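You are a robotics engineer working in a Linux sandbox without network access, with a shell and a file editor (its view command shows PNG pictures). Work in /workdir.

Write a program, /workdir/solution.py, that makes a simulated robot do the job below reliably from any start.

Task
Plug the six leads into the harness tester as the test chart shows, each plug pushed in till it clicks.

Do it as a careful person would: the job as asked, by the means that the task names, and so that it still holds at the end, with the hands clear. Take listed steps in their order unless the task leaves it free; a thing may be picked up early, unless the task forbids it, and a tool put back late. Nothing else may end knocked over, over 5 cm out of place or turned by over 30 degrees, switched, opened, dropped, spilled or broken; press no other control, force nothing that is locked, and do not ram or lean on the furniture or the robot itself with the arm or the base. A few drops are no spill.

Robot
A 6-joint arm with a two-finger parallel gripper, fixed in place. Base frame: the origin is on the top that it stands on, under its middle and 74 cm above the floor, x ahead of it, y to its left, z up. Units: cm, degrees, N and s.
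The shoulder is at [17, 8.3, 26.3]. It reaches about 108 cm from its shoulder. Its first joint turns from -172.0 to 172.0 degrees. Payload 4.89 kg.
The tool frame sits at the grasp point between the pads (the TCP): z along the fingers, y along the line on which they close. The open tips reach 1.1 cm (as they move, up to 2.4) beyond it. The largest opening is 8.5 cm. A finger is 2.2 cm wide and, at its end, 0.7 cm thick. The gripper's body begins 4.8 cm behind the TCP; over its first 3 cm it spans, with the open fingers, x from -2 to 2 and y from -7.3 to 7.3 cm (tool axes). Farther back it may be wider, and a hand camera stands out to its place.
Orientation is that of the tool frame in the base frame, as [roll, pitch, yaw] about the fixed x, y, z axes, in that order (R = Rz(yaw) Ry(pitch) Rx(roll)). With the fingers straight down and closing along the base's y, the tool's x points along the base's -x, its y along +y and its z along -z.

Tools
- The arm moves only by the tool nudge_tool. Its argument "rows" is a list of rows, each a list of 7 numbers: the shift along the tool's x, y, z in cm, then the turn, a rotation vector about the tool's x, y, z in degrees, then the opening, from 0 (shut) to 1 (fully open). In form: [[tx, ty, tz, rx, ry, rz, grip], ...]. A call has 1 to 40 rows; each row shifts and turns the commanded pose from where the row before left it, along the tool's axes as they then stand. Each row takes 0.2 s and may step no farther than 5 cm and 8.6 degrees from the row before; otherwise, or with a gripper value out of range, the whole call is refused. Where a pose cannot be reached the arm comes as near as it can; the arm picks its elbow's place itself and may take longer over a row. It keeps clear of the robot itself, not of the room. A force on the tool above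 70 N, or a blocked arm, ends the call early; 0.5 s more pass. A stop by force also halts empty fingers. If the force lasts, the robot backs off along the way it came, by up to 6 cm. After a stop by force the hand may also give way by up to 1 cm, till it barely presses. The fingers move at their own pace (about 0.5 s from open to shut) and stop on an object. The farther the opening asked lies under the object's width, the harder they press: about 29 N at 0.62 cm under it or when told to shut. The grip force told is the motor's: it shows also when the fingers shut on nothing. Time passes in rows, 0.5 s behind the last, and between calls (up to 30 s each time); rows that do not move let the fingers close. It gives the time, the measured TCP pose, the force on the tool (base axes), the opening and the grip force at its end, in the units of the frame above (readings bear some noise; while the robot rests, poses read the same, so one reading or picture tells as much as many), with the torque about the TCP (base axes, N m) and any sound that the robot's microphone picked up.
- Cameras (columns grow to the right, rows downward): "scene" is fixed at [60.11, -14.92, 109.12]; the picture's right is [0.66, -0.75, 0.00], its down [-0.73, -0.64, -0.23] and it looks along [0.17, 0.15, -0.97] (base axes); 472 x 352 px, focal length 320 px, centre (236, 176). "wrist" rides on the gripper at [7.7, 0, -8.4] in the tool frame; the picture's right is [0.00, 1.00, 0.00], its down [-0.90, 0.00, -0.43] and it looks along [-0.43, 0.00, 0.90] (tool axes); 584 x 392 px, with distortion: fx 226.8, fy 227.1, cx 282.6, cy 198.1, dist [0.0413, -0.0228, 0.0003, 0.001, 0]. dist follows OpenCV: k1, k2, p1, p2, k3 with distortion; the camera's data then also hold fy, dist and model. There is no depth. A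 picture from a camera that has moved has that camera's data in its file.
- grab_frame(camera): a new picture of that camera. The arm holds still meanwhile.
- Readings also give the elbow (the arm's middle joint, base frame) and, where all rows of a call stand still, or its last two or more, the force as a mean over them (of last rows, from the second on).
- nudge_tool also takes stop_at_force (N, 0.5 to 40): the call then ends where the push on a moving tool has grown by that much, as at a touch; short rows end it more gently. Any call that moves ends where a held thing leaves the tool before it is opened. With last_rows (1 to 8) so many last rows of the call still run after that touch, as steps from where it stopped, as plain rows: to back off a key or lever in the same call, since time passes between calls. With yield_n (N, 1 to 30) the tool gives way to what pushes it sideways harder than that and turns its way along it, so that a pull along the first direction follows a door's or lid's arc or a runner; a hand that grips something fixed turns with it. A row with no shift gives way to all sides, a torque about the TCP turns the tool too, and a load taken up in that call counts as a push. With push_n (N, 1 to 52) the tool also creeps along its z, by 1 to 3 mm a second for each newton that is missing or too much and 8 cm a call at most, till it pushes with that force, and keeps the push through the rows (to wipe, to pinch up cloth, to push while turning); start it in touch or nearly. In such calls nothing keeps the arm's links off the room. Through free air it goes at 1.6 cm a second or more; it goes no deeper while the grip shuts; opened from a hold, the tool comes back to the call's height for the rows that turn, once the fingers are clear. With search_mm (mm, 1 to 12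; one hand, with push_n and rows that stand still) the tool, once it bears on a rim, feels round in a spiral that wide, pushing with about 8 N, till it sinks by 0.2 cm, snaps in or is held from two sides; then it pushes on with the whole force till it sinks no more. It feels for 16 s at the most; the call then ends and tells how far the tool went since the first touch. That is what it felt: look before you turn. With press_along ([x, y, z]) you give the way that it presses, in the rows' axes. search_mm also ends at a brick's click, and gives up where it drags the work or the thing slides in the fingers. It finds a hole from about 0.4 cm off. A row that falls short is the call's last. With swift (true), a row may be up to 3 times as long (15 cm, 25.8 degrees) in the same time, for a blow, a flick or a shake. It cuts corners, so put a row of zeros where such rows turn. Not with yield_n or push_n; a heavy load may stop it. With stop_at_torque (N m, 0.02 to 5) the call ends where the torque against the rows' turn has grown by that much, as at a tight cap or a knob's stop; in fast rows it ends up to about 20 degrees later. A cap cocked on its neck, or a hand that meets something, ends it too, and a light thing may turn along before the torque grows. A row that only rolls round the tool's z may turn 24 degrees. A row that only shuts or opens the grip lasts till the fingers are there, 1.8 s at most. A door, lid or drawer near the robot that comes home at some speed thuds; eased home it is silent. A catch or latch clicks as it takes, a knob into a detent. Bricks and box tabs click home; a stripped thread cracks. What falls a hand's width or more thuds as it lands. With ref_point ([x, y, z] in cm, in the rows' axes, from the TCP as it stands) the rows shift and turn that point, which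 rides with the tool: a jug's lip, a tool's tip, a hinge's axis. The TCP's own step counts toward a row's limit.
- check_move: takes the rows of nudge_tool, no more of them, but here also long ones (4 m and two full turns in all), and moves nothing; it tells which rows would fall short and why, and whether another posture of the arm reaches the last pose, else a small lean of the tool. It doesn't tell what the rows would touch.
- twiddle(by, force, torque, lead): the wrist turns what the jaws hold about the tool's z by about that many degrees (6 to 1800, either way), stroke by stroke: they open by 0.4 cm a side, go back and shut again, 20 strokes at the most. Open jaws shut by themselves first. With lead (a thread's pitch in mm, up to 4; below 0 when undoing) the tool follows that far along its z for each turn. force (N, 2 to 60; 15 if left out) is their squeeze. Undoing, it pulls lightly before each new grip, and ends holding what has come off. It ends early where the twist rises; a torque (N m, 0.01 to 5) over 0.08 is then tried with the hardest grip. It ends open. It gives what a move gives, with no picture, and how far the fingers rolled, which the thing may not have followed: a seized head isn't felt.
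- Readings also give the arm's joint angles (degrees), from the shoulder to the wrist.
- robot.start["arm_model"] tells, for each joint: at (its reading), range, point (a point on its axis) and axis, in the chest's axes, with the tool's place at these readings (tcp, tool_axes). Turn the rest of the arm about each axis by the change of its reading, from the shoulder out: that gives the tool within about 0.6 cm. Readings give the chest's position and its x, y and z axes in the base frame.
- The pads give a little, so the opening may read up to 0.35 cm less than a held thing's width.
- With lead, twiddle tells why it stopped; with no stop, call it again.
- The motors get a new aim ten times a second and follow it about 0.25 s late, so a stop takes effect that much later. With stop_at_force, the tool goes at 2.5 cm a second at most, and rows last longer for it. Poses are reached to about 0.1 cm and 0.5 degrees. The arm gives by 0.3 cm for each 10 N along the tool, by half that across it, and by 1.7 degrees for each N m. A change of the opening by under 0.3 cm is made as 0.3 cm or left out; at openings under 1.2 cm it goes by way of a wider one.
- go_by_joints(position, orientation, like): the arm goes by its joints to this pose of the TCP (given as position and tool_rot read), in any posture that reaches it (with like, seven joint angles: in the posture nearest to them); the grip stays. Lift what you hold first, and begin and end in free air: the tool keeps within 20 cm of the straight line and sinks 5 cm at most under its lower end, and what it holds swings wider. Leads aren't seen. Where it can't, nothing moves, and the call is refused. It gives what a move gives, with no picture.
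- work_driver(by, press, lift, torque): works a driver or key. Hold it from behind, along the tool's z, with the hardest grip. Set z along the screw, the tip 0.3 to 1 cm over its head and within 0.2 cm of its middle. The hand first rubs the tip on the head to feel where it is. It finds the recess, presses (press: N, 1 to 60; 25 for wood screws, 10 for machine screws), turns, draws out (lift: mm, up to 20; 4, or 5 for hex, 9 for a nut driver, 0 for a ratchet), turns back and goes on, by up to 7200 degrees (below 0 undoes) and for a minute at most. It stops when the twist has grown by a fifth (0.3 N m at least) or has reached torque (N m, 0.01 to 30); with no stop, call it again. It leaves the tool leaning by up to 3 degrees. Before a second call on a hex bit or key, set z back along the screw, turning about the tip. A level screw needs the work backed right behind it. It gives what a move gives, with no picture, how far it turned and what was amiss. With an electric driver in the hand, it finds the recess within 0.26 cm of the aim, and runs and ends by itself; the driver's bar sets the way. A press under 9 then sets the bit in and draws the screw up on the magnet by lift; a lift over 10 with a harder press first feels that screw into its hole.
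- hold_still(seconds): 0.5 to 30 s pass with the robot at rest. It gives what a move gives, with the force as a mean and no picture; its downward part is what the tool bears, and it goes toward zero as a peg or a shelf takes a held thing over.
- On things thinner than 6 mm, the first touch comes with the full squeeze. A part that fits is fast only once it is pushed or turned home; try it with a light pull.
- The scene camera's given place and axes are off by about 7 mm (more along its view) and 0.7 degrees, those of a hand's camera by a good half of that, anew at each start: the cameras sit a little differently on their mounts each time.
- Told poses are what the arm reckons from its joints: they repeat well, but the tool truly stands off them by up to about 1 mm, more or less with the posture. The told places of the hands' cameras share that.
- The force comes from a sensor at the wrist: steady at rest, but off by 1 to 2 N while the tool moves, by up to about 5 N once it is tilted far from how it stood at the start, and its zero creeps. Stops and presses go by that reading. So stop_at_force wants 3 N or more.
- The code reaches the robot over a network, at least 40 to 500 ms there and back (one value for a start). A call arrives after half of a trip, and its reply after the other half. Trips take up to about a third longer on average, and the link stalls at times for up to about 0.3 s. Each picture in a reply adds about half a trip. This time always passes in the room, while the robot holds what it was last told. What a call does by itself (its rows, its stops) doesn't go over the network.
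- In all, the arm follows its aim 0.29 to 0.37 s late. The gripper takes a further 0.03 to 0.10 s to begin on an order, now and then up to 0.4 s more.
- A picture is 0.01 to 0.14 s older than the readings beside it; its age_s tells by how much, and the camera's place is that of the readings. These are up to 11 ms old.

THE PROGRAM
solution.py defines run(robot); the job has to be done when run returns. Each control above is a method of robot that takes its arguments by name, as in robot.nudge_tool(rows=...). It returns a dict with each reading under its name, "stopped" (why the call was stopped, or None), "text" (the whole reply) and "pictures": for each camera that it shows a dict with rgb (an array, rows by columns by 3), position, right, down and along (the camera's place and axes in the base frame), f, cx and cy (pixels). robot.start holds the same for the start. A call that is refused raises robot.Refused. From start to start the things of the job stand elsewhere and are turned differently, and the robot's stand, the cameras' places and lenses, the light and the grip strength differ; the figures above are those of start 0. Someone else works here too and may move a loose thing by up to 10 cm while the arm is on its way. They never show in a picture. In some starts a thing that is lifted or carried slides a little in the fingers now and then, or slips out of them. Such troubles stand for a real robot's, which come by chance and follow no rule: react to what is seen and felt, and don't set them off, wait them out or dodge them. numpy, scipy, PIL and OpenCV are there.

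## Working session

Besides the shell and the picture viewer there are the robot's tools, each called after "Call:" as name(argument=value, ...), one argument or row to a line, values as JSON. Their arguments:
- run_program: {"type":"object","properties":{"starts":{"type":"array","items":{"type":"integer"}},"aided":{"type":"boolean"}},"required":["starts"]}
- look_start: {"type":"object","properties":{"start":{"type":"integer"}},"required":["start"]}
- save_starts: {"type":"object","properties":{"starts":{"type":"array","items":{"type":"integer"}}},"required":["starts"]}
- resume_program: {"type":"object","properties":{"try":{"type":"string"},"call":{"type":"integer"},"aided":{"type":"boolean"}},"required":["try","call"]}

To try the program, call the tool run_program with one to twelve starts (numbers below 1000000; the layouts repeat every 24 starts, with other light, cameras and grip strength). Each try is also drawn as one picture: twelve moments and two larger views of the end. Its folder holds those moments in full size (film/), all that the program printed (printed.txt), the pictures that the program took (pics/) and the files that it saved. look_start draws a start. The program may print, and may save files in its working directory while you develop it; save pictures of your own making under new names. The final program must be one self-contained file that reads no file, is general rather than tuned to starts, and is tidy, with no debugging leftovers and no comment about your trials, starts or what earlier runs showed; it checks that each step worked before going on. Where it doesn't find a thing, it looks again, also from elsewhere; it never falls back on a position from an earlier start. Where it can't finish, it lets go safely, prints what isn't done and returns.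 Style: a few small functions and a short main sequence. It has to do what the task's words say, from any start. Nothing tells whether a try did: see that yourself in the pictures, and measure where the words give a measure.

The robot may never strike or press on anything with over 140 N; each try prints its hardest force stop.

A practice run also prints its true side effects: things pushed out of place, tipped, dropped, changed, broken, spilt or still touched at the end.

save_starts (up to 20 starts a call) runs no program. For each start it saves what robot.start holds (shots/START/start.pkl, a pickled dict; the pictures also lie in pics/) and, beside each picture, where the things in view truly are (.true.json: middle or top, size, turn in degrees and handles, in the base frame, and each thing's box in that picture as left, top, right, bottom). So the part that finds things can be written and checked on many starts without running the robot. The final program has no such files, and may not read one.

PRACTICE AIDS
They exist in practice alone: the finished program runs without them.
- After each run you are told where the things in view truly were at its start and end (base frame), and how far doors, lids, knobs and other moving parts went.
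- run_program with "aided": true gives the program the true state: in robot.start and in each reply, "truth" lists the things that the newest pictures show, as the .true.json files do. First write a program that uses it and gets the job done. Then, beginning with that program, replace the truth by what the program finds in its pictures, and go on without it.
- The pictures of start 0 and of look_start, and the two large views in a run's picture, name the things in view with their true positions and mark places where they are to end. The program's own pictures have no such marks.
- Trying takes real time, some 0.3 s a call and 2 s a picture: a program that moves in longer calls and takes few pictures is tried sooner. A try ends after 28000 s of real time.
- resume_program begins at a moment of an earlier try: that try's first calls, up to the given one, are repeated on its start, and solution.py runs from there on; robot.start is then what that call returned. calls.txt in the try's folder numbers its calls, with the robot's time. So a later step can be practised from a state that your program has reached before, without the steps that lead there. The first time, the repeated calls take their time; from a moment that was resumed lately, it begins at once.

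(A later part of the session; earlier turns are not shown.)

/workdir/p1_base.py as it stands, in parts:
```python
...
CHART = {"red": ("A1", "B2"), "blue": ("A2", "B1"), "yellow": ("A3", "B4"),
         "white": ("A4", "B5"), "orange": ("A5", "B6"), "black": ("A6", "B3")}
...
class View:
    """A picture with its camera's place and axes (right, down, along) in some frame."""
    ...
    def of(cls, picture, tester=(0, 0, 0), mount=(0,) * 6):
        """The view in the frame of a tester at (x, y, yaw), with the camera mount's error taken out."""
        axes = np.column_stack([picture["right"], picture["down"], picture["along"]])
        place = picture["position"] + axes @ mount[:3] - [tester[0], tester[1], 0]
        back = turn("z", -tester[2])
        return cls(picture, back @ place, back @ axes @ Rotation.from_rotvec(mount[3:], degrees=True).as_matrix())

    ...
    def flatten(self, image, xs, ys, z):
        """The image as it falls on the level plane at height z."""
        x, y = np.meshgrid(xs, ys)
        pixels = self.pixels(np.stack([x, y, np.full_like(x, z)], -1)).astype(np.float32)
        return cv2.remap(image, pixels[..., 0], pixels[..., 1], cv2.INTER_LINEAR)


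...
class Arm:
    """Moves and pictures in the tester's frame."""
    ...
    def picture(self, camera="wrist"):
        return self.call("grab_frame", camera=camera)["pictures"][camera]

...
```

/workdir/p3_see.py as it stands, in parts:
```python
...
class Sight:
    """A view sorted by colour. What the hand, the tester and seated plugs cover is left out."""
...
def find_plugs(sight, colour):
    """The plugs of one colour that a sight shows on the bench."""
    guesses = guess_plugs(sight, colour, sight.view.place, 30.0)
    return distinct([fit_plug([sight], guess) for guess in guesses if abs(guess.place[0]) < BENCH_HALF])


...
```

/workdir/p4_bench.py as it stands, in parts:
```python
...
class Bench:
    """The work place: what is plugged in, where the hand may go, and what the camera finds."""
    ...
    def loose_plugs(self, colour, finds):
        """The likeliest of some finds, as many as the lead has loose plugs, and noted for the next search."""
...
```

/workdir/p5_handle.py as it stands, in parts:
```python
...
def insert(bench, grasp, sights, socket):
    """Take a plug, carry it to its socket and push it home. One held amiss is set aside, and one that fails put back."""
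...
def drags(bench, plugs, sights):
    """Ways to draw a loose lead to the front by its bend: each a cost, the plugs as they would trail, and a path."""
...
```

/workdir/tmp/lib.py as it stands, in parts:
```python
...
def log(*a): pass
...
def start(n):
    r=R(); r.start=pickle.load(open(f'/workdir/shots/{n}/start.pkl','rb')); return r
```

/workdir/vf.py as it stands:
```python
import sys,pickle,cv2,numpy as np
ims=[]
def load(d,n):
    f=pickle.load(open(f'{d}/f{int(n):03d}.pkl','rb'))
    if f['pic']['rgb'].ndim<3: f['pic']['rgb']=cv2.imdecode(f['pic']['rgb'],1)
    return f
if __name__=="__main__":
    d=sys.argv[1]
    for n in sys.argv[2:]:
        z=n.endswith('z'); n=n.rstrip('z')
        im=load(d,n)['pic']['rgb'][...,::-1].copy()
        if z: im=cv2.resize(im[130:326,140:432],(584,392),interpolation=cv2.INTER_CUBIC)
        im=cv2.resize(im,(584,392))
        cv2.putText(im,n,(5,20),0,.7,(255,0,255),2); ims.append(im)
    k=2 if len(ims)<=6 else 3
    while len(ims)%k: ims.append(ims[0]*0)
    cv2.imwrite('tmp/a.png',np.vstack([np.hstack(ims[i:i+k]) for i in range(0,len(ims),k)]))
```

```bash
cd /workdir && sed -n 400,740p p5_handle.py; cat main_a.py; cat dev.py
```

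```text
        depth = grasp.carried(*arm.pose()).points(NOSE_TIP)[1]
        log("push", socket, (0, 0, pitch), (grasp.carried(*arm.pose()).points(NOSE_TIP) - socket_place(socket)).round(2), arm.reply["grip_width"], arm.sounds[heard:], bool(arm.reply["stopped"]), lean.round(1))
        if arm.sounds[heard:][-1:] == ["snap"]:
            return True, depth
        if arm.reply["grip_width"] < 1.5 or depth > 1.2:
            raise Trouble(f"the plug gave way in the fingers at {socket}")
        if depth < 0.25 or not arm.reply["stopped"] or abs(lean[0]) > 2:
            break
    return False, depth


def is_wedged(arm):
    """Whether the held plug resists a small move to the side."""
    start = arm.pose()
    free = arm.shift([-0.6 * np.sign(start[0][0]), 0, 0], step=0.1, force=6)
    arm.move(start, step=0.2, force=20)
    return not free


def push_home(bench, grasp, socket):
    """Get a held plug into its socket, aiming about the best place so far till it enters; says whether it clicked."""
    arm, aim, deepest = bench.arm, socket_place(socket) + [0, -0.7, -0.05], 0.25
    for x, z, roll in AIMS:
        lean = seat_angles(arm, grasp, socket, roll)
        if lean is None:
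            continue
        nose = grasp.carried(*arm.pose()).points(NOSE_TIP)
        out = [grasp.carrying(nose * [1, 0, 1] + [0, -0.7, 0], lean)] if nose[1] > -0.7 else []
        arm.move(*out, grasp.carrying(aim + [x, 0, z], lean), step=0.5, force=25 if out else 10)
        clicked, depth = press(bench, grasp, socket, lean)
        if clicked or depth > 0.3 and is_wedged(arm):
            return clicked
        if depth > deepest:
            aim, deepest = aim + [x, 0, z], depth
    raise Trouble(f"the plug did not enter {socket}")


def slide_out(bench, grasp, sights):
    """Slide a held plug low over the bench till no other lead lies on it and it can be lifted; gives the grasp there."""
    beside = lattice(((-1.35, 1.35), (-4.0, 2.6), (0.4, 2.8)), (2, 34, 3))
    options = []
    for across, along in itertools.product((0, -2.5, 2.5), (0, -2, 2, -3.5, 3.5, -5, 5)):
        pose = grasp.place + turn("z", grasp.plug.angles[0]) @ [across, along, 0.4], grasp.angles
        plug = grasp.carried(*pose)
        is_clear = plug.points(NOSE)[:, 1].max() < -0.7 and bench.is_free(*pose, 2.0)
        if across == along == 0 or is_clear and along * grasp.run_up >= 0 and not bench.strains(grasp.place, pose[0]):
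            options.append((7 * clutter(sights, plug.points(beside), plug.colour) + 0.5 * swept_clutter(grasp, [pose], sights)
                            + 0.03 * abs(along) + 0.06 * abs(across) + 0.3 * bool(grasp.run_up and not along)
                            + (not is_clear), across, along, pose))
    log("out", [(round(float(o[0]), 2), *o[1:3]) for o in (options[0], min(options))])
    pose = min(options)[-1]
    bench.arm.move(pose, **pace(bench, pose[0]))
    place, angles = raised(pose, -0.4)
    return replace(grasp, place=place, plug=grasp.carried(place, angles))


def carry(bench, grasp, socket):
    """Bring a held plug before its socket; where its lead catches, take another way."""
    for way in ways_to_socket(bench, grasp, socket):
        if bench.arm.move(*way, **pace(bench, grasp.plug.place)):
            return
        log("caught", feel(bench.arm))
        if bench.arm.reply["grip_width"] < 1.5:
            raise Trouble(f"the {grasp.plug.colour} plug slipped from the fingers")
    raise Trouble(f"the {grasp.plug.colour} plug did not get to {socket}")


def regrip(bench, grasp, plug):
    """Open the fingers and shut them anew on a plug that lies so; gives that grasp, or None where there is no room."""
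    place, angles = grasp.carrying(plug.points(NOSE_TIP), plug.angles)
    if not bench.is_free(place, angles, grasp.opening):
        return None
    bench.arm.grip(grasp.opening)
    bench.arm.move((place, angles), force=6)
    bench.arm.grip(0.0)
    log("regrip", plug.angles.round(), bench.arm.reply["grip_width"])
    return replace(grasp, place=place, angles=angles, plug=plug)


def pick_up(bench, planned):
    """Take a plug, and again where it stands on an edge or has moved in the fingers; gives the grasp as it came out."""
    grasp, width = planned, take(bench, planned)
    log("grasp", grasp.angles.round(1), grasp.opening, "run-up", grasp.run_up, round(grasp.cost, 2), width, grasp.is_direct)
    for roll in (14, -14, 28, -28) if 2.09 < width < 2.55 else ():
        if abs(bench.arm.reply["grip_width"] - PLUG_WIDTH) > 0.1:
            rolled = replace(planned.plug, place=planned.plug.place + abs(roll) / 50 * UP, angles=planned.plug.angles + [0, roll, 0])
            grasp = regrip(bench, planned, rolled) or grasp
    try:
        held = check_hold(bench, grasp)
        has_moved = np.linalg.norm(held.plug.place - grasp.plug.place) > 0.28 or abs(held.plug.angles - grasp.plug.angles)[0] > 1.8
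        again = has_moved and regrip(bench, grasp, held.plug)
        return check_hold(bench, again) if again else held
    except Trouble:
        back_out(bench, planned)
        raise


def set_aside(bench, grasp, sights, socket):
    """Lay a held plug on a free spot; one that lay on its side is rolled on the way."""
    spots = (spot for _, spot in free_spots(bench, grasp.plug, sights, socket))
    spots = sorted(itertools.islice(spots, 30), key=lambda spot: bench.strains(grasp.plug.place, spot.place))
    roll = bench.chance.choice((-30, 30)) if bench.arm.reply["grip_width"] < 1.78 else 0
    lay_down(bench, grasp, [*spots[:2], grasp.plug], roll)
    let_go(bench)


def insert(bench, grasp, sights, socket):
    """Take a plug, carry it to its socket and push it home. One held amiss is set aside, and one that fails put back."""
    grasp = slide_out(bench, pick_up(bench, grasp), sights)
    bench.landings.pop()
    if not (grasp.is_direct and grasp.nose_room() > 1.05 and -0.12 < bench.arm.reply["grip_width"] - PLUG_WIDTH < 0.2):
        return set_aside(bench, grasp, sights, socket)
    try:
        carry(bench, grasp, socket)
        grasp = check_hold(bench, grasp)
        clicked = push_home(bench, grasp, socket)
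    except Trouble as trouble:
        log("failed", trouble)
        lay_down(bench, grasp, [grasp.plug])
        raise
    let_go(bench)
    if not clicked:
        return reseat(bench, socket)
    bench.seated.add(socket)
    if abs(grasp.carried(*bench.arm.pose()).angles[0]) > 2:
        tamp(bench, socket)


# ---------------------------------------------------------------- plugs that stick in their sockets

def grasp_in_socket(bench, socket, gap, from_behind=False):
    """A grasp on a plug that stands so far out of its socket: on its sides, or behind its shoulders."""
    for roll, tilt in itertools.product((0, -3.5, 3.5, -7, 7, -9, 9), (32, 42, 22)):
        plug = Plug(COLOUR_OF[socket], socket_place(socket) + [0, SEATED_Y - gap, 0], np.array([0.0, roll, 0.0]))
        behind = {"front": BODY[0, 1], "lift": LYING_Z - 2 * PAD_HALF * np.sin(np.radians(tilt))}
        grasp = plug_grasp(plug, tilt, **behind if from_behind else {})
        if bench.can_take(grasp, ignore_seated=True) and bench.arm.in_reach(grasp.place + [0, 1.5, 0], grasp.angles):
            return grasp
    raise Trouble(f"the plug in {socket} is out of reach")


def tamp(bench, socket):
    """Push the plug in a socket on from behind, a fingertip on each side of its cable; says whether it clicked."""
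    arm, heard = bench.arm, len(bench.arm.sounds)
    take(bench, grasp_in_socket(bench, socket, 1.1, from_behind=True), opening=1.0)
    arm.shift([0, 2.5, 0], step=0.15, force=24)
    log("tamp", socket, arm.sounds[heard:], feel(arm)[:22])
    arm.shift([0, -0.9, 0], step=0.5, force=24)
    let_go(bench)
    return "snap" in arm.sounds[heard:]


def reseat(bench, socket):
    """Push home a plug that sticks short of its seat; one that stays stuck is drawn out for a new try."""
    clicked = socket in bench.seated
    bench.seated.discard(socket)
    for _ in range(3):
        clicked |= tamp(bench, socket)
        gap = bench.look_at_sockets([socket]).get(socket)
        if gap is None:
            return
        if clicked and gap < FLUSH:
            return bench.seated.add(socket)
    grasp = grasp_in_socket(bench, socket, gap)
    if abs(take(bench, grasp) - PLUG_WIDTH) < 0.25:
        lay_down(bench, grasp, [Plug(grasp.plug.colour, np.array([0.8 * grasp.place[0], -12, LYING_Z]), np.zeros(3))])
    raise Trouble(f"the plug did not click into {socket}")


def check_sockets(bench, names):
    """Look at some sockets, and push home the plugs that stick in them short of the click; says whether all was well."""
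    gaps = bench.look_at_sockets(names)
    doubtful = [name for name in names if name not in bench.seated or gaps.get(name, np.inf) > FLUSH]
    bench.seated -= set(doubtful) - set(gaps)
    for name in [name for name in doubtful if name in gaps]:
        try:
            reseat(bench, name)
        except Trouble as trouble:
            log("TROUBLE", trouble)
            let_go(bench)
    return not doubtful


def press_flush(bench):
    """Push once more on the plugs that stand out farther than the rest; a black plug's outline comes out a little short."""
    gaps = {name: gap + 0.07 * (COLOUR_OF[name] == "black") for name, gap in bench.look_at_sockets(bench.seated).items()}
    for name, gap in gaps.items():
        if gap > np.median(list(gaps.values())) + 0.07:
            tamp(bench, name)


# ---------------------------------------------------------------- drawing a lead out of the way

def hook_pose(place, heading):
    """The pose that has the fingertips just over the bench at some place, and lower beyond the bench's edge."""
    axes = hand_axes((heading, 0, HOOK_TILT))
    height = 0.04 if place[1] > BENCH_FRONT - 6 else -0.4
    return [*place[:2], height - PAD_HALF * axes[2, 0]] - TIP * axes[:, 2], np.array([heading, 0, HOOK_TILT])


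def hook_spots(plugs, sights):
    """Bare places between the two legs of a loose lead, from its bend on, each with its distance from the bend."""
    footprint = lattice(((-1.3, 1.3), (-1.3, 1.3), (0.1, 0.4)), (9, 9, 2))
    legs = [[point for point, _, _ in trace_cable(sights, plug, 15)] for plug in plugs]
    for step, (left, right) in reversed(list(enumerate(zip(*legs)))[7:]):
        place = (left + right) / 2 * [1, 1, 0]
        if 3.2 < np.linalg.norm(left - right) < 9 and place[1] > BENCH_FRONT + 1 and clutter(sights, place + footprint) < 0.06:
            yield place, 15.0 - step


def drags(bench, plugs, sights):
    """Ways to draw a loose lead to the front by its bend: each a cost, the plugs as they would trail, and a path."""
    if len(plugs) < 2 or any(bench.loops_around(plug.place) for plug in plugs):
        return
    body, fingers, room = (lattice(((-half, half), span, (-0.6, 0)), (13, 13, 2))
                           for half, span in ((1.0, (-2, 0)), (2.6, (-2, 0)), (2.4, (-3.5, 2.5))))
    for (landing, rest), way in itertools.product(itertools.islice(hook_spots(plugs, sights), 1), (0, -18, 18)):
        rod = (plugs[0].place + plugs[1].place) / 2 - landing
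        heading, colour = np.degrees(np.arctan2(-rod[0], rod[1])), plugs[0].colour
        bend = landing - rest * turn("z", heading)[:, 1]
        path = [hook_pose(landing, heading)]
        cost = 0.2 + 0.003 * abs(way) + 0.5 * sum(np.linalg.norm(landing - old) < 3 for old, _ in bench.landings)
        for far in range(-2 * int(rest / 2), 25, 2):
            swing = way - heading + 2 * np.degrees(np.arctan(np.tan(np.radians(heading - way) / 2) * np.exp(-max(far, 0) / 18)))
            place = bend - far * turn("z", way if far > 0 else heading)[:, 1]
            path = path + [hook_pose(place, heading + swing)]
            trailing = [Plug(colour, place + turn("z", swing) @ (plug.place - bend), plug.angles + [swing, 0, 0]) for plug in plugs]
            if not bench.is_free(*raised(path[-1], 1), HOOK_OPENING) or min(plug.place[1] for plug in trailing) < PARKING_Y * (far > 0) - 99 * (far <= 0):
                break
            cost += 4 * clutter(sights, place + LYING_Z * UP + fingers @ turn("z", heading + swing).T, colour)
            if far > 0:
                cost += 0.01 + 2 * sum(clutter(sights, plug.points(body), colour) for plug in trailing)
                yield cost + 4 * sum(clutter(sights, plug.points(room), colour) for plug in trailing), trailing, path


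def draw_back(bench, path):
    """Set the shut fingers down inside a lead's bend, open them to its width and draw it along a path."""
    arm = bench.arm
    bench.landings.append((path[0][0] * [1, 1, 0], UP))
    bench.travel(raised(path[0], APPROACH), 0.6)
    arm.move(raised(path[0], 2))
    if arm.move(raised(path[0], 0.2), step=0.5, force=6):
        arm.grip(HOOK_OPENING)
        if not arm.move(*path, step=0.5, force=8):
            log("hook stopped", feel(arm), path[-1][0].round(1))
        arm.shift(0.8 * turn("z", arm.pose()[1][0])[:, 1] + 0.2 * UP, step=0.5, force=8)
    arm.grip(1.6)
    let_go(bench)


# ---------------------------------------------------------------- what to do next

def pair_ends(plugs, sockets):
    """Loose plugs with their sockets, the left one with A. First comes the one that spreads the lead more."""
    if len(sockets) == 1 or len(plugs) == 1:
        return [(plugs[0], min(sockets, key=lambda name: abs(socket_place(name)[0] - plugs[0].place[0])))]
    right = sum(plug.axes[:, 0] for plug in plugs) + [0.3, 0, 0]
    left, right = sorted(plugs, key=lambda plug: plug.place @ right)
    spreads = [np.linalg.norm(socket_place(name) - other.place) for name, other in zip(sockets, (right, left))]
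    ends = [(left, sockets[0]), (right, sockets[1])][::1 if spreads[0] > spreads[1] else -1]
    return ends if min(spreads) > 9 else ends[:1]


def fetch_unseen(bench, colour):
    """Draw out by its cable a plug that shows nowhere on the bench, as if it lay beneath its socket."""
    socket = bench.chance.choice(bench.open_sockets(colour))
    plug = Plug(colour, np.array([socket_place(socket)[0], -3.0, LYING_Z]), np.zeros(3))
    if not pull_free(bench, plug, [bench.look_from(plug.place + [side, -4, 22]) for side in (-6, 6)], socket):
        raise Trouble(f"no loose {colour} plug was found")


def plug_in(bench, colour, tries=8):
    """Get one more plug of a lead into its socket, freeing it first where it is awkward; says whether it went."""
    open_before, pulls, misses = bench.open_sockets(colour), 0, 0
    for attempt in range(tries):
        try:
            plugs = bench.find(colour)
            if not plugs:
                fetch_unseen(bench, colour)
                continue
            ends = pair_ends(plugs, bench.open_sockets(colour))
            plug, socket = ends[attempt // 4 % len(ends)]
            plug, sights = bench.inspect(plug)
            grasp = plan_grasp(bench, plug, sights, socket)
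            log("plug", colour, socket, plug.place.round(2), plug.angles.round(1), round(plug.match, 2), grasp and round(grasp.cost, 2), truth_near(bench, plug))
            risk = (grasp.cost if grasp else np.inf) + 0.3 * misses - 0.5 * pulls - 0.6
            pulls += risk > 0
            if not (risk > 0 and pull_free(bench, plug, sights, socket, budget=0.8 + 5 * risk)) and grasp:
                insert(bench, grasp, sights, socket)
        except Trouble as trouble:
            log("TROUBLE", trouble)
            misses += 1
            let_go(bench)
            bench.go_home()
            check_sockets(bench, bench.open_sockets(colour))
        if "pop" in bench.arm.sounds:
            check_sockets(bench, COLOUR_OF)
            bench.arm.sounds.clear()
        if bench.seated.intersection(open_before):
            return True
    return False


def plan_leads(bench, found, sights):
    """The best lead to plug in next, and the path of a drag that should come before it, if any.

    The best order takes begun and upper leads first and hangs the fewest over loose plugs, where they lie or are drawn to.
    """
    above = {colour: set().union(*(lying_on(sights, plug) for plug in plugs)) for colour, plugs in found.items()}
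    options = {colour: [(0.0, plugs, None), *drags(bench, plugs, sights)] for colour, plugs in found.items()}
    harm = {(early, late): np.array([sum(hides(early, plug) for plug in plugs) for _, plugs, _ in options[late]])
            + 1.2 * (late in above[early]) + 0.4 * (len(bench.open_sockets(late)) == 1) for early in found for late in found}

    def costs(order):
        return [np.array([option[0] for option in options[late]]) + sum(harm[early, late] for early in order[:number])
                for number, late in enumerate(order)]

    order = min(itertools.permutations(found), key=lambda order: sum(cost.min() for cost in costs(order)))
    chosen = [options[colour][cost.argmin()] for colour, cost in zip(order, costs(order))]
    log({colour: ([(*p.place[:2].round().astype(int).tolist(), round(p.angles[0])) for p in plugs], *above[colour]) for colour, plugs in found.items()})
    log("ORDER", [f"{colour} {cost.min():.1f}" + (f" drag({option[0]:.1f} to {option[1][0].place[:2].round()})" if option[2] else "") for colour, cost, option in zip(order, costs(order), chosen)])
    return order[0], min((option for option in chosen if option[2]), key=lambda option: option[0], default=[None])[-1]


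def next_lead(bench, colours):
    """Draw back the leads that would come to lie under others, and give the lead to plug in next."""
    for _ in colours:
        colour, path = plan_leads(bench, *bench.survey(colours))
        if path is None:
            break
        try:
            draw_back(bench, path)
        except Trouble as trouble:
            log("TROUBLE", trouble)
            let_go(bench)
    return colour
# ---------------------------------------------------------------- the job

def plug_all(bench):
    """Plug in one lead after the other; a lead that will not go in is left for the next round."""
    stuck = set()
    for _ in range(2 * len(CHART)):
        colours = [colour for colour in CHART if bench.open_sockets(colour) and colour not in stuck]
        if not colours:
            break
        colour = next_lead(bench, colours)
        log("LEAD", colour)
        if not all(plug_in(bench, colour) for _ in range(2) if bench.open_sockets(colour)):
            stuck.add(colour)


def withdraw(bench):
    """Let go and bring the hand clear of the work."""
    with contextlib.suppress(Trouble):
        let_go(bench)
    with contextlib.suppress(Trouble):
        bench.go_home()
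        bench.arm.shift(10 * UP)


def run(robot):
    arm = Arm(robot)
    try:
        calibrate(arm)
    except Trouble as trouble:
        print(f"Not done: no lead is plugged in, since {trouble}.")
        return
    bench = Bench(arm)
    for number in range(ROUNDS):
        try:
            plug_all(bench)
            if number == 0:
                press_flush(bench)
            if check_sockets(bench, COLOUR_OF):
                break
        except Trouble as trouble:
            print(f"Trouble: {trouble}.")
            withdraw(bench)
    withdraw(bench)
    left = [f"{colour} in {name}" for name, colour in COLOUR_OF.items() if name not in bench.seated]
    log("SEATED", len(bench.seated), left)
    print(f"Not done: {', '.join(left)}." if left else "All twelve plugs have clicked in and sit as the chart shows.")
# ---------------------------------------------------------------- dev only
import pickle, time, traceback
np.set_printoptions(suppress=True, linewidth=200)
CAP = 2500
LOG = open('log.txt', 'w')
class Proxy:
    def __init__(s, robot):
        s._r = robot; s.start = robot.start; s.Refused = robot.Refused; s.n = 0; s.truth = None; s.arm = None; s.calls = 0; s.bench = None
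        global PROXY; PROXY = s
    def __getattr__(s, name):
        f = getattr(s._r, name)
        def call(**k):
            r = f(**k); s.calls += 1
            if r.get('clock', 0) > CAP: log('CAPPED', sorted(set(COLOUR_OF) - s.bench.seated)); raise RuntimeError('cap')
            if name == 'grab_frame':
                s.n += 1; s.truth = r.get('truth'); a = s.arm; pic = dict(r['pictures'][k['camera']])
                pic['rgb'] = cv2.imencode('.png', pic['rgb'])[1]
                pickle.dump(dict(pic=pic, truth=s.truth, tester=a.tester, mount=a.mount, white=a.white, seated={n: COLOUR_OF[n] for n in s.bench.seated} if s.bench else {},
                                 reply={x: a.reply[x] for x in ('position', 'tool_rot', 'grip_width', 'clock', 'joint angles')}, call=s.calls), open(f'f{s.n:03d}.pkl', 'wb'))
            elif r.get('stopped') and 'as much as was asked' not in r['stopped']: log('  stopped:', r['stopped'][:150])
            if 'heard' in r['text'] and 'heard: snap\n' not in r['text'] + '\n': log('  ', [l for l in r['text'].split('\n') if 'heard' in l])
            return r
        return call
_init = Arm.__init__
def _init2(self, robot):
    robot = Proxy(robot); _init(self, robot); robot.arm = self
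Arm.__init__ = _init2
_binit = Bench.__init__
def _binit2(self, arm):
    _binit(self, arm); arm.robot.bench = self
    pickle.dump((arm.tester, arm.mount, arm.white, arm.hand), open('calib.pkl', 'wb'))
Bench.__init__ = _binit2
T0 = time.time()
def log(*a):
    LOG.write(f"[c{PROXY.calls} f{PROXY.n} t{PROXY.arm.reply['clock']:.0f} w{time.time()-T0:.0f}] " + ' '.join(map(str, a)) + '\n'); LOG.flush()
def truth_near(bench, plug):
    t = bench.arm.tester; out = []
    for x in PROXY.truth or []:
        if x['name'] == plug.colour + ' plug':
            p = turn('z', -t[2]) @ (np.array(x['centre']) - [t[0], t[1], 0])
            out.append((np.linalg.norm(p - plug.place), f"TRUE d{(p - plug.place).round(2)} yaw {wrap(x['yaw'] - t[2]):.0f} tilt {x['tilt']} z {x.get('foot_top_z')}"))
    return min(out)[1] if out else ''


def resume(robot, rundir, start, seated=None, opening=FULL_OPEN):
    s = pickle.load(open(f'/workdir/shots/{start % 24}/start.pkl', 'rb'))
    for k in ('arm_model', 'chest position'): robot.start.setdefault(k, s[k])
    arm = Arm(robot)
    arm.tester, arm.mount, arm.white, arm.hand = pickle.load(open(f'/workdir/runs/{rundir}/calib.pkl', 'rb'))
    arm.opening = opening
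    bench = Bench(arm); bench.seated = set(seated or ())
    return arm, bench
def feel(arm):
    back = turn('z', -arm.tester[2]); r = arm.reply
    heard = [l for l in r['text'].split('\n') if 'heard' in l or 'sound' in l]
    return f"p{arm.pose()[0].round(2)} a{arm.pose()[1].round(1)} F{(back @ r['wrist_force']).round(1)} T{(back @ r['torque']).round(2)} w{r['grip_width']} {heard}"
```

```bash
cd /workdir && cat p3_see.py; cat tmp/t15.py; cat tmp/lib.py
```

```text
# ---------------------------------------------------------------- finding plugs

@dataclass
class Plug:
    """A plug's middle and its (heading, roll, pitch); at zero it lies flat, nose toward the tester."""
    colour: str
    place: np.ndarray
    angles: np.ndarray
    match: float = 0.0

    @property
    def axes(self):
        return turn("ZYX", self.angles)

    def points(self, local):
        return self.place + np.asarray(local) @ self.axes.T


def colour_masks(rgb, white):
    """Which pixels show the bench, a plug's pale nose, and each lead's colour."""
    rgb = cv2.GaussianBlur(np.float32(rgb * 200.0 / white), (0, 0), 0.6)
    hue, strength, value = np.moveaxis(cv2.cvtColor(rgb, cv2.COLOR_RGB2HSV), -1, 0)
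    green = rgb[..., 1] - rgb[..., 0]
    teal = (hue > 120) & (hue < 192)
    green /= max(np.median(np.append(green[teal & (green > 25)], 55.0)), 35.0)
    vivid = (strength > 0.42) & (value > 28)
    return {"bench": teal & (green > 0.4) & (strength > 0.27),
            "nose": (strength < 0.27) & (value > 100),
            "white": (strength < 0.25) & (value > 68),
            "black": (green <= 0.4) & (value < 100) & (strength * value < 30) & (green > -0.25),
            "red": vivid & ((hue > 330) | (hue < 15)), "orange": vivid & (hue >= 15) & (hue < 37),
            "yellow": vivid & (hue >= 37) & (hue < 85), "blue": vivid & (hue > 198) & (hue < 250) & (strength * value > 30)}


def own_hand(pictures, white):
    """The pixels that the open hand covers: low in the picture, and never the bench."""
    free = np.any([colour_masks(p["rgb"], white)["bench"] for p in pictures], axis=0)
    free[:len(free) // 2] = True
    hand = cv2.morphologyEx(np.uint8(~free), cv2.MORPH_OPEN, np.ones((5, 5)))
    return cv2.dilate(hand, np.ones((9, 9))) > 0


def cover(pixels, grid, bloom=0.0):
    """How far each point of a grid lies inside the hull of some pixels, from 0 to 1."""
    hull = pixels[cv2.convexHull(np.float32(pixels), returnPoints=False)[:, 0]]
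    normals = (np.roll(hull, -1, 0) - hull)[:, ::-1] * [1, -1]
    normals /= np.linalg.norm(normals, axis=1, keepdims=True) + 1e-9
    outside = (normals @ grid.T - (hull * normals).sum(1)[:, None]).max(0)
    return np.clip(0.5 + (bloom - outside) / 2, 0, 1)


class Sight:
    """A view sorted by colour. What the hand, the tester and seated plugs cover is left out."""

    def __init__(self, view, white, hidden, seated=()):
        self.view = view
        pic = view.picture
        self.grid = np.stack(np.meshgrid(*map(np.arange, pic["rgb"].shape[1::-1])), -1).astype(float)
        lens = np.array([[pic["f"], 0, pic["cx"]], [0, pic["fy"], pic["cy"]], [0, 0, 1]])
        flat = cv2.undistortPoints(self.grid.reshape(-1, 1, 2), lens, np.array(pic["dist"])).reshape(self.grid.shape)
        rays = np.dstack([flat, np.ones(flat.shape[:2])]) @ view.axes.T
        front = view.place[1] - view.place[2] * rays[..., 1] / np.minimum(rays[..., 2], -1e-3)
        shown = ~hidden & (front > BENCH_FRONT) & (front < 20) & ((flat ** 2).sum(-1) < 2.2)
        boxes = [((-CASE_HALF - 0.4, -0.15, -1), (CASE_HALF + 0.4, 25, CASE_TOP + 0.3))]
        boxes += [(socket_place(name) - [1.2, 2.9, 1.1], socket_place(name) + [1.2, 0, 1.1]) for name in seated]
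        for box in boxes:
            ends = [(np.array(corner) - view.place) / (rays + 1e-9) for corner in box]
            shown &= np.minimum(*ends).max(-1).clip(0) >= np.maximum(*ends).min(-1)
        masks = colour_masks(pic["rgb"], white)
        masks.update(shown=shown, clutter=~masks["bench"])
        self.masks = {name: cv2.GaussianBlur(np.float32(mask & shown), (0, 0), 0.7) for name, mask in masks.items()}

    def shows(self, name, points):
        """How much of a mask lies in line with each point."""
        pixels = self.view.pixels(points)
        return map_coordinates(self.masks[name], [pixels[..., 1], pixels[..., 0]], order=1)


class Patch:
    """The pixels of a sight around a plug, to compare poses of that plug with."""

    def __init__(self, sight, plug):
        self.view = view = sight.view
        middle = view.pixels(plug.place)
        half = 3.2 * view.picture["f"] / max((plug.place - view.place) @ view.axes[:, 2], 4.0)
        (left, top), (right, bottom) = np.maximum([middle - half, middle + half], 0).astype(int)
        step = 1 + int(half > 45)
        window = np.s_[top:bottom:step, left:right:step]
        self.grid = sight.grid[window].reshape(-1, 2)
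        self.body, self.nose, bench, shown = (sight.masks[name][window].ravel()
                                              for name in (plug.colour, "nose", "bench", "shown"))
        self.weight = np.maximum(np.minimum(self.body + self.nose + bench, 1), 0.25) * (shown > 0.9)
        self.pale = plug.colour == "white"

    def draw(self, plug, bloom):
        """How much the plug's body and its nose would cover each pixel."""
        body, boot, nose = (cover(self.view.pixels(plug.points(part)), self.grid, bloom) for part in (BODY, BOOT, NOSE))
        body = np.maximum(body, boot)
        if self.pale:
            return np.maximum(body, nose), self.nose
        if (self.view.place - plug.place) @ plug.axes[:, 1] > NOSE[0, 1]:
            return body * (1 - nose), nose
        return body, nose * (1 - body)

    def misses(self, plug, bloom):
        body, nose = self.draw(plug, bloom)
        return np.r_[self.weight * (body - self.body), 0.7 * self.weight * (nose - self.nose)]

    def match(self, plug, bloom):
        """About 0.9 where a plug lies just so, and under 0.5 where none does."""
        body, nose = self.draw(plug, bloom)
        near = cover(self.view.pixels(plug.points(corners(((-1.3, 1.3), (-2.2, 2.7), (-0.8, 0.8))))), self.grid)
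        wrong = near * (abs(body - self.body) + 1.5 * np.maximum(nose - self.nose, 0))
        return (self.weight * (body - wrong)).sum() / max(body.sum(), 30.0)


def fit_plug(sights, plug, free=("across", "along", "heading")):
    """Fit the named coordinates of a plug, and the pictures' bloom, to its outline in the sights."""
    patches = [Patch(sight, plug) for sight in sights]
    names = ("across", "along", "up", "heading", "roll", "pitch")
    spread = np.diag([1, 1, 1, 30, 30, 30.0])[[names.index(name) for name in free]]

    def moved(change):
        shift, swing = np.split(change[1:] @ spread, 2)
        return Plug(plug.colour, plug.points(shift), wrap(plug.angles + swing)), np.tanh(3 * change[0]) * ("up" in free)

    def misses(change):
        return np.concatenate([patch.misses(*moved(change)) for patch in patches] + [3 * change])

    fitted, bloom = moved(least_squares(misses, np.zeros(len(free) + 1), xtol=3e-3, ftol=2e-4, max_nfev=20).x)
    fitted.match = np.mean([patch.match(fitted, bloom) for patch in patches])
    return fitted


@functools.lru_cache
def plug_stencils(heading):
    """Weights for a lead's colour and for pale pixels that add up to 1 over a plug lying with this heading."""
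    grid = np.stack(np.meshgrid(*[np.arange(-24, 25) * CELL] * 2), -1) @ turn("z", heading)[:2, :2]
    x, y = abs(grid[..., 0]), grid[..., 1]
    body, nose = (x < 0.95) & (y > -1.2) & (y < 1.4), (x < 0.7) & (y > 1.5) & (y < 2.25)
    boot = (x < 0.3) & (y > -3.2) & (y < -1.2)
    bare = ((x > 0.6) & (x < 1.2) & (y > -2.8) & (y < -1.7)) | ((x < 0.7) & (y > 2.7) & (y < 3.3))
    own = 0.55 * body / body.sum() + 0.2 * boot / boot.sum() - 0.3 * bare / bare.sum()
    return np.float32(own), np.float32(0.25 * nose / nose.sum())


def guess_plugs(sight, colour, near, span):
    """Rough poses of up to four plugs within some span of a place."""
    xs, ys = np.array(near)[:2, None] + np.arange(-span - 3.6, span + 3.6, CELL)
    own = sight.view.flatten(sight.masks[colour], xs, ys, 1.2)
    rows, columns = np.nonzero(cv2.GaussianBlur(own, (0, 0), 0.6 / CELL)[24:-24, 24:-24] > 0.5)
    if not len(rows):
        return []
    xs, ys = xs[columns.min():columns.max() + 49], ys[rows.min():rows.max() + 49]
    flats = [sight.view.flatten(sight.masks[name], xs, ys, 1.2) for name in (colour, "nose")]
    headings = np.arange(-180, 180, 15)
    scores = np.array([sum(cv2.matchTemplate(flat, stencil, cv2.TM_CCORR)
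                           for flat, stencil in zip(flats, plug_stencils(heading))) for heading in headings])
    heading, y, x = np.meshgrid(headings, ys[24:-24], xs[24:-24], indexing="ij")
    guesses = []
    while len(guesses) < 4 and scores.max() > 0.5:
        at = np.unravel_index(scores.argmax(), scores.shape)
        guesses.append(Plug(colour, np.array([x[at], y[at], LYING_Z]), np.array([heading[at], 0.0, 0.0]), scores[at]))
        apart = np.hypot(x[0] - x[at], y[0] - y[at])
        scores[(apart < 1.4) & (abs(wrap(headings - heading[at])) < 100)[:, None, None]] = 0
        if guesses[-1].match > 0.85 and colour != "white":
            scores[:, apart < 1.4] = 0
    return guesses


def find_plugs(sight, colour):
    """The plugs of one colour that a sight shows on the bench."""
    guesses = guess_plugs(sight, colour, sight.view.place, 30.0)
    return distinct([fit_plug([sight], guess) for guess in guesses if abs(guess.place[0]) < BENCH_HALF])


def measure_plug(sights, plug):
    """A plug from close sights: lying flat, or raised and leaning where that fits clearly better."""
    guesses = [(guess, sight.view.place) for sight in sights for guess in guess_plugs(sight, plug.colour, plug.place, 2.2)]
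    flats = distinct([fit_plug(sights, guess) for guess in [plug] + [guess for guess, _ in guesses]])
    flats = sorted(flats, key=lambda flat: np.linalg.norm(flat.place - plug.place) - 3 * flat.match)[:1]
    if not flats or flats[0].match < 0.6:
        patches = [Patch(sight, plug) for sight in sights]
        lifted = [Plug(plug.colour, guess.place + rise * (eye - guess.place) / (eye[2] - LYING_Z), guess.angles)
                  for guess, eye in guesses for rise in np.arange(0, 4.1, 0.5)]
        start = max(lifted + flats, key=lambda guess: sum(patch.match(guess, 0) for patch in patches), default=plug)
    else:
        start = flats[0]
    leaning = fit_plug(sights, start, ("across", "along", "up", "heading", "roll", "pitch"))
    leaning.angles[1] *= abs(leaning.angles[1]) > 15
    leaning.place[2] = max(leaning.place[2] - 0.1, LYING_Z)
    is_raised = leaning.place[2] > LYING_Z + 0.3 or leaning.angles[1] != 0 or not -4.5 < leaning.angles[2] < 9
    return leaning if not flats or is_raised and leaning.match > flats[0].match + 0.02 else flats[0]


def distinct(plugs):
    """The best of some finds that are not the same plug, the clearest first."""
    kept = []
    for plug in sorted(plugs, key=lambda plug: -plug.match):
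        if plug.match > 0.4 and all(np.linalg.norm(plug.place - other.place) > 1.6 for other in kept):
            kept.append(plug)
    return kept


def socket_gap(sights, socket):
    """How far the rear edge of the plug in a socket lies behind that of a seated one, or None where it is empty."""
    gaps = np.arange(-0.85, 0.86, 0.03)
    top = [[(x, SEATED_Y + BODY[0, 1] - gap, 0.8) for x in np.linspace(-1.3, 1.3, 27)] for gap in gaps]
    seen = np.min([sight.shows(COLOUR_OF[socket], socket_place(socket) + top) for sight in sights], axis=0).mean(1)
    body = seen[:15].mean()
    return gaps[15:][np.argmax(np.r_[seen[15:-1], 0] < 0.7 * body)] if body > 0.4 else None


def trace_cable(sights, plug, length):
    """Points a centimetre apart on the cable behind a plug, each with its heading and how well it shows."""
    point = np.array([*plug.points([0, -2.2, 0])[:2], CABLE_Z])
    heading, bend, trail = plug.angles[0] + 180, 0.0, []
    for _ in range(length):
        bends = np.arange(-40.0, 41.0, 4.0)
        ways = np.radians(heading + bends[:, None] * np.linspace(1, 1.4, 8))
        ahead = point + np.cumsum(0.25 * np.stack([-np.sin(ways), np.cos(ways), 0 * ways], -1), axis=1)
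        seen = sum(s.shows(plug.colour, ahead) + 0.3 * s.shows("clutter", ahead) for s in sights)
        seen /= 1.3 * np.maximum(sum(s.shows("shown", ahead) for s in sights), 1)
        best = np.argmax(gaussian_filter1d(seen.mean(1), 1.5) - 0.002 * abs(bends - 0.6 * bend))
        point, bend = ahead[best, 3], bends[best]
        heading += bend
        trail.append((point, heading, seen[best, 2:5].mean()))
        if len(trail) > 4 and max(step[2] for step in trail[-5:]) < 0.35:
            break
    while trail and trail[-1][2] < 0.6:
        trail.pop()
    return trail


def clutter(sights, points, but=None):
    """The share of the points at which something may be, other than the lead of one colour."""
    bare = np.max([s.shows("bench", points) + (s.shows(but, points) if but else 0) for s in sights], axis=0)
    return np.mean(np.max([s.shows("clutter", points) for s in sights], axis=0) * np.clip(1 - bare, 0, 1))


def lying_on(sights, plug):
    """The colours of the leads that cross over a plug or the near half of its cable."""
    line = np.array([plug.points([0, y, 0.8]) for y in (1.0, -1.0)] + [step[0] for step in trace_cable(sights, plug, 20)])
    points = np.concatenate([np.linspace(*pair, 8) for pair in zip(line, line[1:])])
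    nearest = np.argmax([s.shows("shown", points) / np.linalg.norm(points - s.view.place, axis=1) for s in sights], axis=0)
    shows = {colour: np.choose(nearest, [s.shows(colour, points) for s in sights]) for colour in CHART}
    return {colour for colour in CHART if ((shows[colour] > 0.7) & (shows[plug.colour] < 0.2)).sum() > 1}


def other_leads(sights, points, plug):
    """The share of the points at which all sights show the same lead, other than a plug's own; its nose does not count."""
    nose = np.max([cover(s.view.pixels(plug.points(NOSE)), s.view.pixels(points), 2.0) for s in sights], axis=0)
    shows = [np.min([s.shows(other, points) for s in sights], axis=0) * (1 - nose * (other == "white"))
             for other in CHART if other != plug.colour]
    return np.max(shows, axis=0).mean()


def is_straddled(sight, plug):
    """Whether another lead runs along over a plug's rear. Shadows there come out black, so black has to run all along."""
    top = plug.points(lattice(((-0.8, 0.8), (-1.0, 0.6), (0.8, 0.8)), (17, 5, 1))).reshape(17, 5, 3)
    shares = {other: (sight.shows(other, top) * (1 - sight.shows(plug.colour, top))).mean(0) for other in CHART}
    return any(shares[other][:5 if other == "black" else 2].min() > 0.1 for other in CHART if other != plug.colour)


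@functools.lru_cache
def cable_stencil(heading):
    """Weights for a lead's colour that add up to 1 over a piece of cable with this heading."""
    x, y = np.moveaxis(abs(np.stack(np.meshgrid(*[np.arange(-10, 11) * CELL] * 2), -1) @ turn("z", heading)[:2, :2]), -1, 0)
    line, flanks = (x < 0.16) & (y < 1.2), (x > 0.55) & (x < 0.85) & (y < 1.2)
    return np.float32(line / line.sum() - flanks / flanks.sum())


def cable_pieces(sights, colour):
    """Points about a centimetre apart at which the sights agree on a lead's cable, each with the cable's heading."""
    xs, ys = np.arange(-BENCH_HALF, BENCH_HALF, CELL), np.arange(BENCH_FRONT, 3, CELL)
    finds = []
    for z in np.arange(CABLE_Z, SOCKET_Z, 0.7):
        own, shown = (sum(s.view.flatten(s.masks[name], xs, ys, z) for s in sights) for name in (colour, "shown"))
        for heading in range(0, 180, 12):
            scores = cv2.filter2D(own / np.maximum(shown, 2), -1, cable_stencil(heading)) - 0.03 * z
            finds += [(scores[row, column], xs[column], ys[row], z, heading) for row, column in np.argwhere(scores > 0.55)]
    finds, pieces = np.array(sorted(finds)).reshape(-1, 5), []
    while len(finds):
        pieces.append((finds[-1, 1:4], finds[-1, 4]))
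        finds = finds[np.linalg.norm(finds[:, 1:3] - finds[-1, 1:3], axis=1) > 0.9]
    return pieces
exec(open('/workdir/tmp/lib.py').read())
sys.path.insert(0,'/workdir')
from vf import load
def log(*a):
    if a[0]=='ORDER': print(k,*a[1],sep=' | ')
ims=[]
for k in (range(24) if len(sys.argv)<2 else map(int,sys.argv[1:])):
    d=[d for d in sorted(glob.glob('/workdir/runs/03[0-7]_start*')) if int(d.split('start')[1])%24==k and glob.glob(d+'/f010.pkl') and not d.split('/')[-1].startswith(('032','034','035'))][-1]
    arm=Arm(start(k)); arm.tester,arm.mount,arm.white,arm.hand=pickle.load(open(d+'/calib.pkl','rb')); bench=Bench(arm)
    n=int([l for l in open(d+'/log.txt') if '] {' in l][0].split()[1][1:])
    sights=[Sight(View.of(load(d,str(i))['pic'],arm.tester,arm.mount),arm.white,arm.hand) for i in (n-2,n-1,n)]
    t0=time.time()
    found={c:bench.loose_plugs(c,sum((find_plugs(s,c) for s in sights),[]))[0] for c in CHART}
    t1=time.time(); plan_leads(bench,found,sights)
    print('   no drag:',[c for c in ('white','orange','red','black') if not list(drags(bench,found[c],sights))], round(t1-t0,1),round(time.time()-t1,1))
import sys,pickle,glob,time,numpy as np
exec(''.join(open(f'/workdir/{f}.py').read() for f in ('p1_base','p2_tester','p3_see','p4_bench','p5_handle')))
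np.set_printoptions(suppress=True,linewidth=200)
def log(*a): pass
class R: pass
TESTERS=pickle.load(open('/workdir/tmp/testers.pkl','rb'))
SHOTS=sorted(int(d.split('/')[-1]) for d in glob.glob('/workdir/shots/*'))
def start(n):
    r=R(); r.start=pickle.load(open(f'/workdir/shots/{n}/start.pkl','rb')); return r
```

```bash
cd /workdir && cat > tmp/t16.py <<'EOF'
exec(open('/workdir/tmp/lib.py').read())
sys.path.insert(0,'/workdir')
from vf import load
ims=[]
for k in map(int,sys.argv[1:]):
    d=[d for d in sorted(glob.glob('/workdir/runs/03[0-7]_start*')) if int(d.split('start')[1])%24==k and glob.glob(d+'/f010.pkl') and not d.split('/')[-1].startswith(('032','034','035'))][-1]
    arm=Arm(start(k)); arm.tester,arm.mount,arm.white,arm.hand=pickle.load(open(d+'/calib.pkl','rb')); bench=Bench(arm)
    n=int([l for l in open(d+'/log.txt') if '] {' in l][0].split()[1][1:])
    sights=[Sight(View.of(load(d,str(i))['pic'],arm.tester,arm.mount),arm.white,arm.hand) for i in (n-2,n-1,n)]
    found={c:bench.loose_plugs(c,sum((find_plugs(s,c) for s in sights),[]))[0] for c in CHART}
    xs,ys=np.arange(-40,40,0.1),np.arange(2,-40,-0.1)
    rgb=sights[1].view.flatten(sights[1].view.picture['rgb'],xs,ys,0.3).copy()
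    bare=np.max([s.view.flatten(s.masks['bench'],xs,ys,0.3) for s in sights],0)
    cl=np.max([s.view.flatten(s.masks['clutter'],xs,ys,0.3) for s in sights],0)*np.clip(1-bare,0,1)
    m=np.uint8(255*np.dstack([cl]*3)).copy()
    px=lambda p:(int((p[0]+40)*10),int((2-p[1])*10))
    for c in ('white','orange','red','black'):
        o=list(drags(bench,found[c],sights))
        print(k,c,[(round(a,2),*b[0].place[:2].round().tolist()) for a,b,_ in o][:30])
        for a,b,path in o:
            for q in path: cv2.circle(m,px(q[0]),2,(255,0,0),-1)
    ims.append(np.hstack([rgb,m]))
cv2.imwrite('/workdir/tmp/a.png',np.vstack(ims)[...,::-1])
EOF
python tmp/t16.py 6 15
```

```text
6 white [(np.float32(0.23), -27.0, -5.0), (np.float32(0.25), -27.0, -7.0), (np.float32(0.49), -27.0, -9.0), (np.float32(0.82), -27.0, -11.0), (np.float32(0.93), -27.0, -13.0), (np.float32(1.01), -27.0, -15.0), (np.float32(1.15), -27.0, -17.0), (np.float32(1.27), -27.0, -19.0), (np.float32(1.49), -26.0, -21.0), (np.float32(1.84), -26.0, -23.0), (np.float32(0.29), -27.0, -5.0), (np.float32(0.64), -27.0, -7.0), (np.float32(1.02), -27.0, -8.0), (np.float32(1.37), -27.0, -10.0), (np.float32(1.7), -28.0, -12.0), (np.float32(1.84), -28.0, -14.0), (np.float32(2.02), -28.0, -16.0), (np.float32(2.6), -28.0, -18.0), (np.float32(3.05), -28.0, -20.0), (np.float32(3.08), -29.0, -22.0), (np.float32(0.28), -27.0, -5.0), (np.float32(0.3), -27.0, -7.0), (np.float32(0.31), -27.0, -9.0), (np.float32(0.32), -26.0, -11.0), (np.float32(0.33), -26.0, -13.0), (np.float32(0.35), -26.0, -15.0), (np.float32(0.36), -25.0, -17.0), (np.float32(0.37), -25.0, -19.0), (np.float32(0.38), -24.0, -21.0), (np.float32(0.39), -24.0, -23.0)]
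6 orange [(np.float32(0.94), -13.0, -8.0), (np.float32(1.14), -13.0, -10.0), (np.float32(1.31), -13.0, -12.0), (np.float32(1.5), -13.0, -14.0), (np.float32(1.72), -13.0, -16.0), (np.float32(2.03), -13.0, -18.0), (np.float32(2.4), -13.0, -20.0), (np.float32(2.76), -13.0, -22.0), (np.float32(3.09), -13.0, -24.0), (np.float32(0.95), -13.0, -7.0), (np.float32(1.14), -13.0, -9.0), (np.float32(1.31), -13.0, -11.0), (np.float32(1.55), -13.0, -13.0), (np.float32(1.77), -13.0, -15.0), (np.float32(1.93), -14.0, -17.0), (np.float32(1.95), -14.0, -19.0), (np.float32(1.97), -14.0, -21.0), (np.float32(1.99), -15.0, -23.0), (np.float32(0.95), -13.0, -8.0), (np.float32(1.45), -12.0, -10.0), (np.float32(1.74), -12.0, -12.0), (np.float32(1.91), -12.0, -14.0), (np.float32(2.09), -12.0, -16.0), (np.float32(2.34), -12.0, -18.0), (np.float32(2.55), -11.0, -20.0), (np.float32(3.12), -11.0, -22.0), (np.float32(3.86), -11.0, -24.0)]
6 red [(np.float32(0.98), 6.0, -13.0), (np.float32(1.16), 5.0, -15.0), (np.float32(1.3), 5.0, -17.0), (np.float32(1.45), 4.0, -18.0), (np.float32(1.58), 4.0, -20.0), (np.float32(1.66), 3.0, -22.0), (np.float32(1.68), 3.0, -24.0), (np.float32(1.06), 6.0, -14.0), (np.float32(1.22), 5.0, -15.0), (np.float32(1.36), 4.0, -17.0), (np.float32(1.57), 3.0, -19.0), (np.float32(1.86), 3.0, -21.0), (np.float32(2.11), 2.0, -23.0), (np.float32(0.99), 6.0, -13.0), (np.float32(1.25), 5.0, -14.0), (np.float32(1.37), 5.0, -16.0), (np.float32(1.45), 5.0, -17.0), (np.float32(1.45), 5.0, -19.0), (np.float32(1.44), 4.0, -21.0), (np.float32(1.44), 4.0, -22.0)]
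6 black [(np.float32(0.21), 18.0, -7.0), (np.float32(0.22), 18.0, -8.0), (np.float32(0.23), 17.0, -10.0), (np.float32(0.24), 17.0, -12.0), (np.float32(0.25), 17.0, -14.0), (np.float32(0.26), 16.0, -16.0), (np.float32(0.27), 16.0, -18.0), (np.float32(0.28), 16.0, -20.0), (np.float32(0.29), 15.0, -22.0), (np.float32(0.3), 15.0, -24.0), (np.float32(0.26), 18.0, -7.0), (np.float32(0.27), 18.0, -9.0), (np.float32(0.28), 17.0, -11.0), (np.float32(0.29), 16.0, -13.0), (np.float32(0.3), 16.0, -14.0), (np.float32(0.31), 15.0, -16.0), (np.float32(0.32), 15.0, -18.0), (np.float32(0.33), 14.0, -20.0), (np.float32(0.34), 13.0, -22.0), (np.float32(0.35), 13.0, -24.0), (np.float32(0.26), 18.0, -6.0), (np.float32(0.27), 18.0, -8.0), (np.float32(0.28), 18.0, -9.0), (np.float32(0.29), 18.0, -11.0), (np.float32(0.3), 17.0, -13.0), (np.float32(0.31), 17.0, -15.0), (np.float32(0.32), 17.0, -16.0), (np.float32(0.33), 17.0, -18.0), (np.float32(0.34), 18.0, -20.0), (np.float32(0.36), 18.0, -22.0)]
15 white [(np.float32(0.24), -18.0, -9.0), (np.float32(0.26), -19.0, -11.0), (np.float32(0.3), -19.0, -13.0), (np.float32(0.31), -19.0, -15.0), (np.float32(0.33), -19.0, -17.0), (np.float32(0.35), -20.0, -19.0), (np.float32(0.36), -20.0, -21.0), (np.float32(0.37), -20.0, -23.0), (np.float32(0.3), -18.0, -10.0), (np.float32(0.31), -19.0, -12.0), (np.float32(0.33), -19.0, -14.0), (np.float32(0.34), -20.0, -15.0), (np.float32(0.37), -20.0, -17.0), (np.float32(0.39), -21.0, -19.0), (np.float32(0.4), -21.0, -21.0), (np.float32(0.41), -22.0, -23.0), (np.float32(0.3), -18.0, -9.0), (np.float32(0.32), -18.0, -11.0), (np.float32(0.38), -19.0, -13.0), (np.float32(0.39), -19.0, -14.0), (np.float32(0.41), -19.0, -16.0), (np.float32(0.42), -19.0, -18.0), (np.float32(0.42), -19.0, -20.0), (np.float32(0.43), -18.0,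 -22.0)]
15 orange [(np.float32(1.01), -5.0, -8.0), (np.float32(1.2), -5.0, -10.0), (np.float32(1.38), -5.0, -12.0), (np.float32(1.68), -6.0, -14.0), (np.float32(1.99), -6.0, -16.0), (np.float32(2.25), -6.0, -18.0), (np.float32(2.48), -6.0, -20.0), (np.float32(2.67), -6.0, -22.0), (np.float32(2.83), -6.0, -24.0), (np.float32(1.05), -5.0, -8.0), (np.float32(1.23), -5.0, -10.0), (np.float32(1.44), -6.0, -12.0), (np.float32(1.7), -6.0, -14.0), (np.float32(2.0), -6.0, -16.0), (np.float32(2.21), -7.0, -18.0), (np.float32(2.34), -7.0, -20.0), (np.float32(2.43), -8.0, -22.0), (np.float32(2.5), -8.0, -24.0), (np.float32(1.05), -5.0, -8.0), (np.float32(1.28), -5.0, -10.0), (np.float32(1.45), -5.0, -11.0), (np.float32(1.68), -5.0, -13.0), (np.float32(1.82), -5.0, -15.0), (np.float32(1.86), -5.0, -17.0), (np.float32(1.84), -5.0, -19.0), (np.float32(1.8), -4.0, -21.0), (np.float32(1.84), -4.0, -23.0)]
15 red [(np.float32(0.67), 5.0, -9.0), (np.float32(0.76), 5.0, -11.0), (np.float32(0.8), 5.0, -13.0), (np.float32(0.89), 5.0, -15.0), (np.float32(1.03), 6.0, -17.0), (np.float32(1.14), 6.0, -19.0), (np.float32(1.26), 6.0, -21.0), (np.float32(1.37), 6.0, -23.0), (np.float32(0.73), 5.0, -9.0), (np.float32(0.84), 5.0, -10.0), (np.float32(0.89), 5.0, -12.0), (np.float32(0.98), 5.0, -14.0), (np.float32(1.02), 5.0, -16.0), (np.float32(1.06), 5.0, -18.0), (np.float32(1.09), 5.0, -19.0), (np.float32(1.09), 4.0, -21.0), (np.float32(1.15), 4.0, -23.0), (np.float32(0.73), 5.0, -9.0), (np.float32(0.82), 5.0, -11.0), (np.float32(0.88), 6.0, -13.0), (np.float32(0.97), 6.0, -15.0), (np.float32(1.08), 6.0, -17.0), (np.float32(1.19), 7.0, -19.0), (np.float32(1.27), 7.0, -21.0), (np.float32(1.34), 8.0, -23.0)]
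15 black []
```

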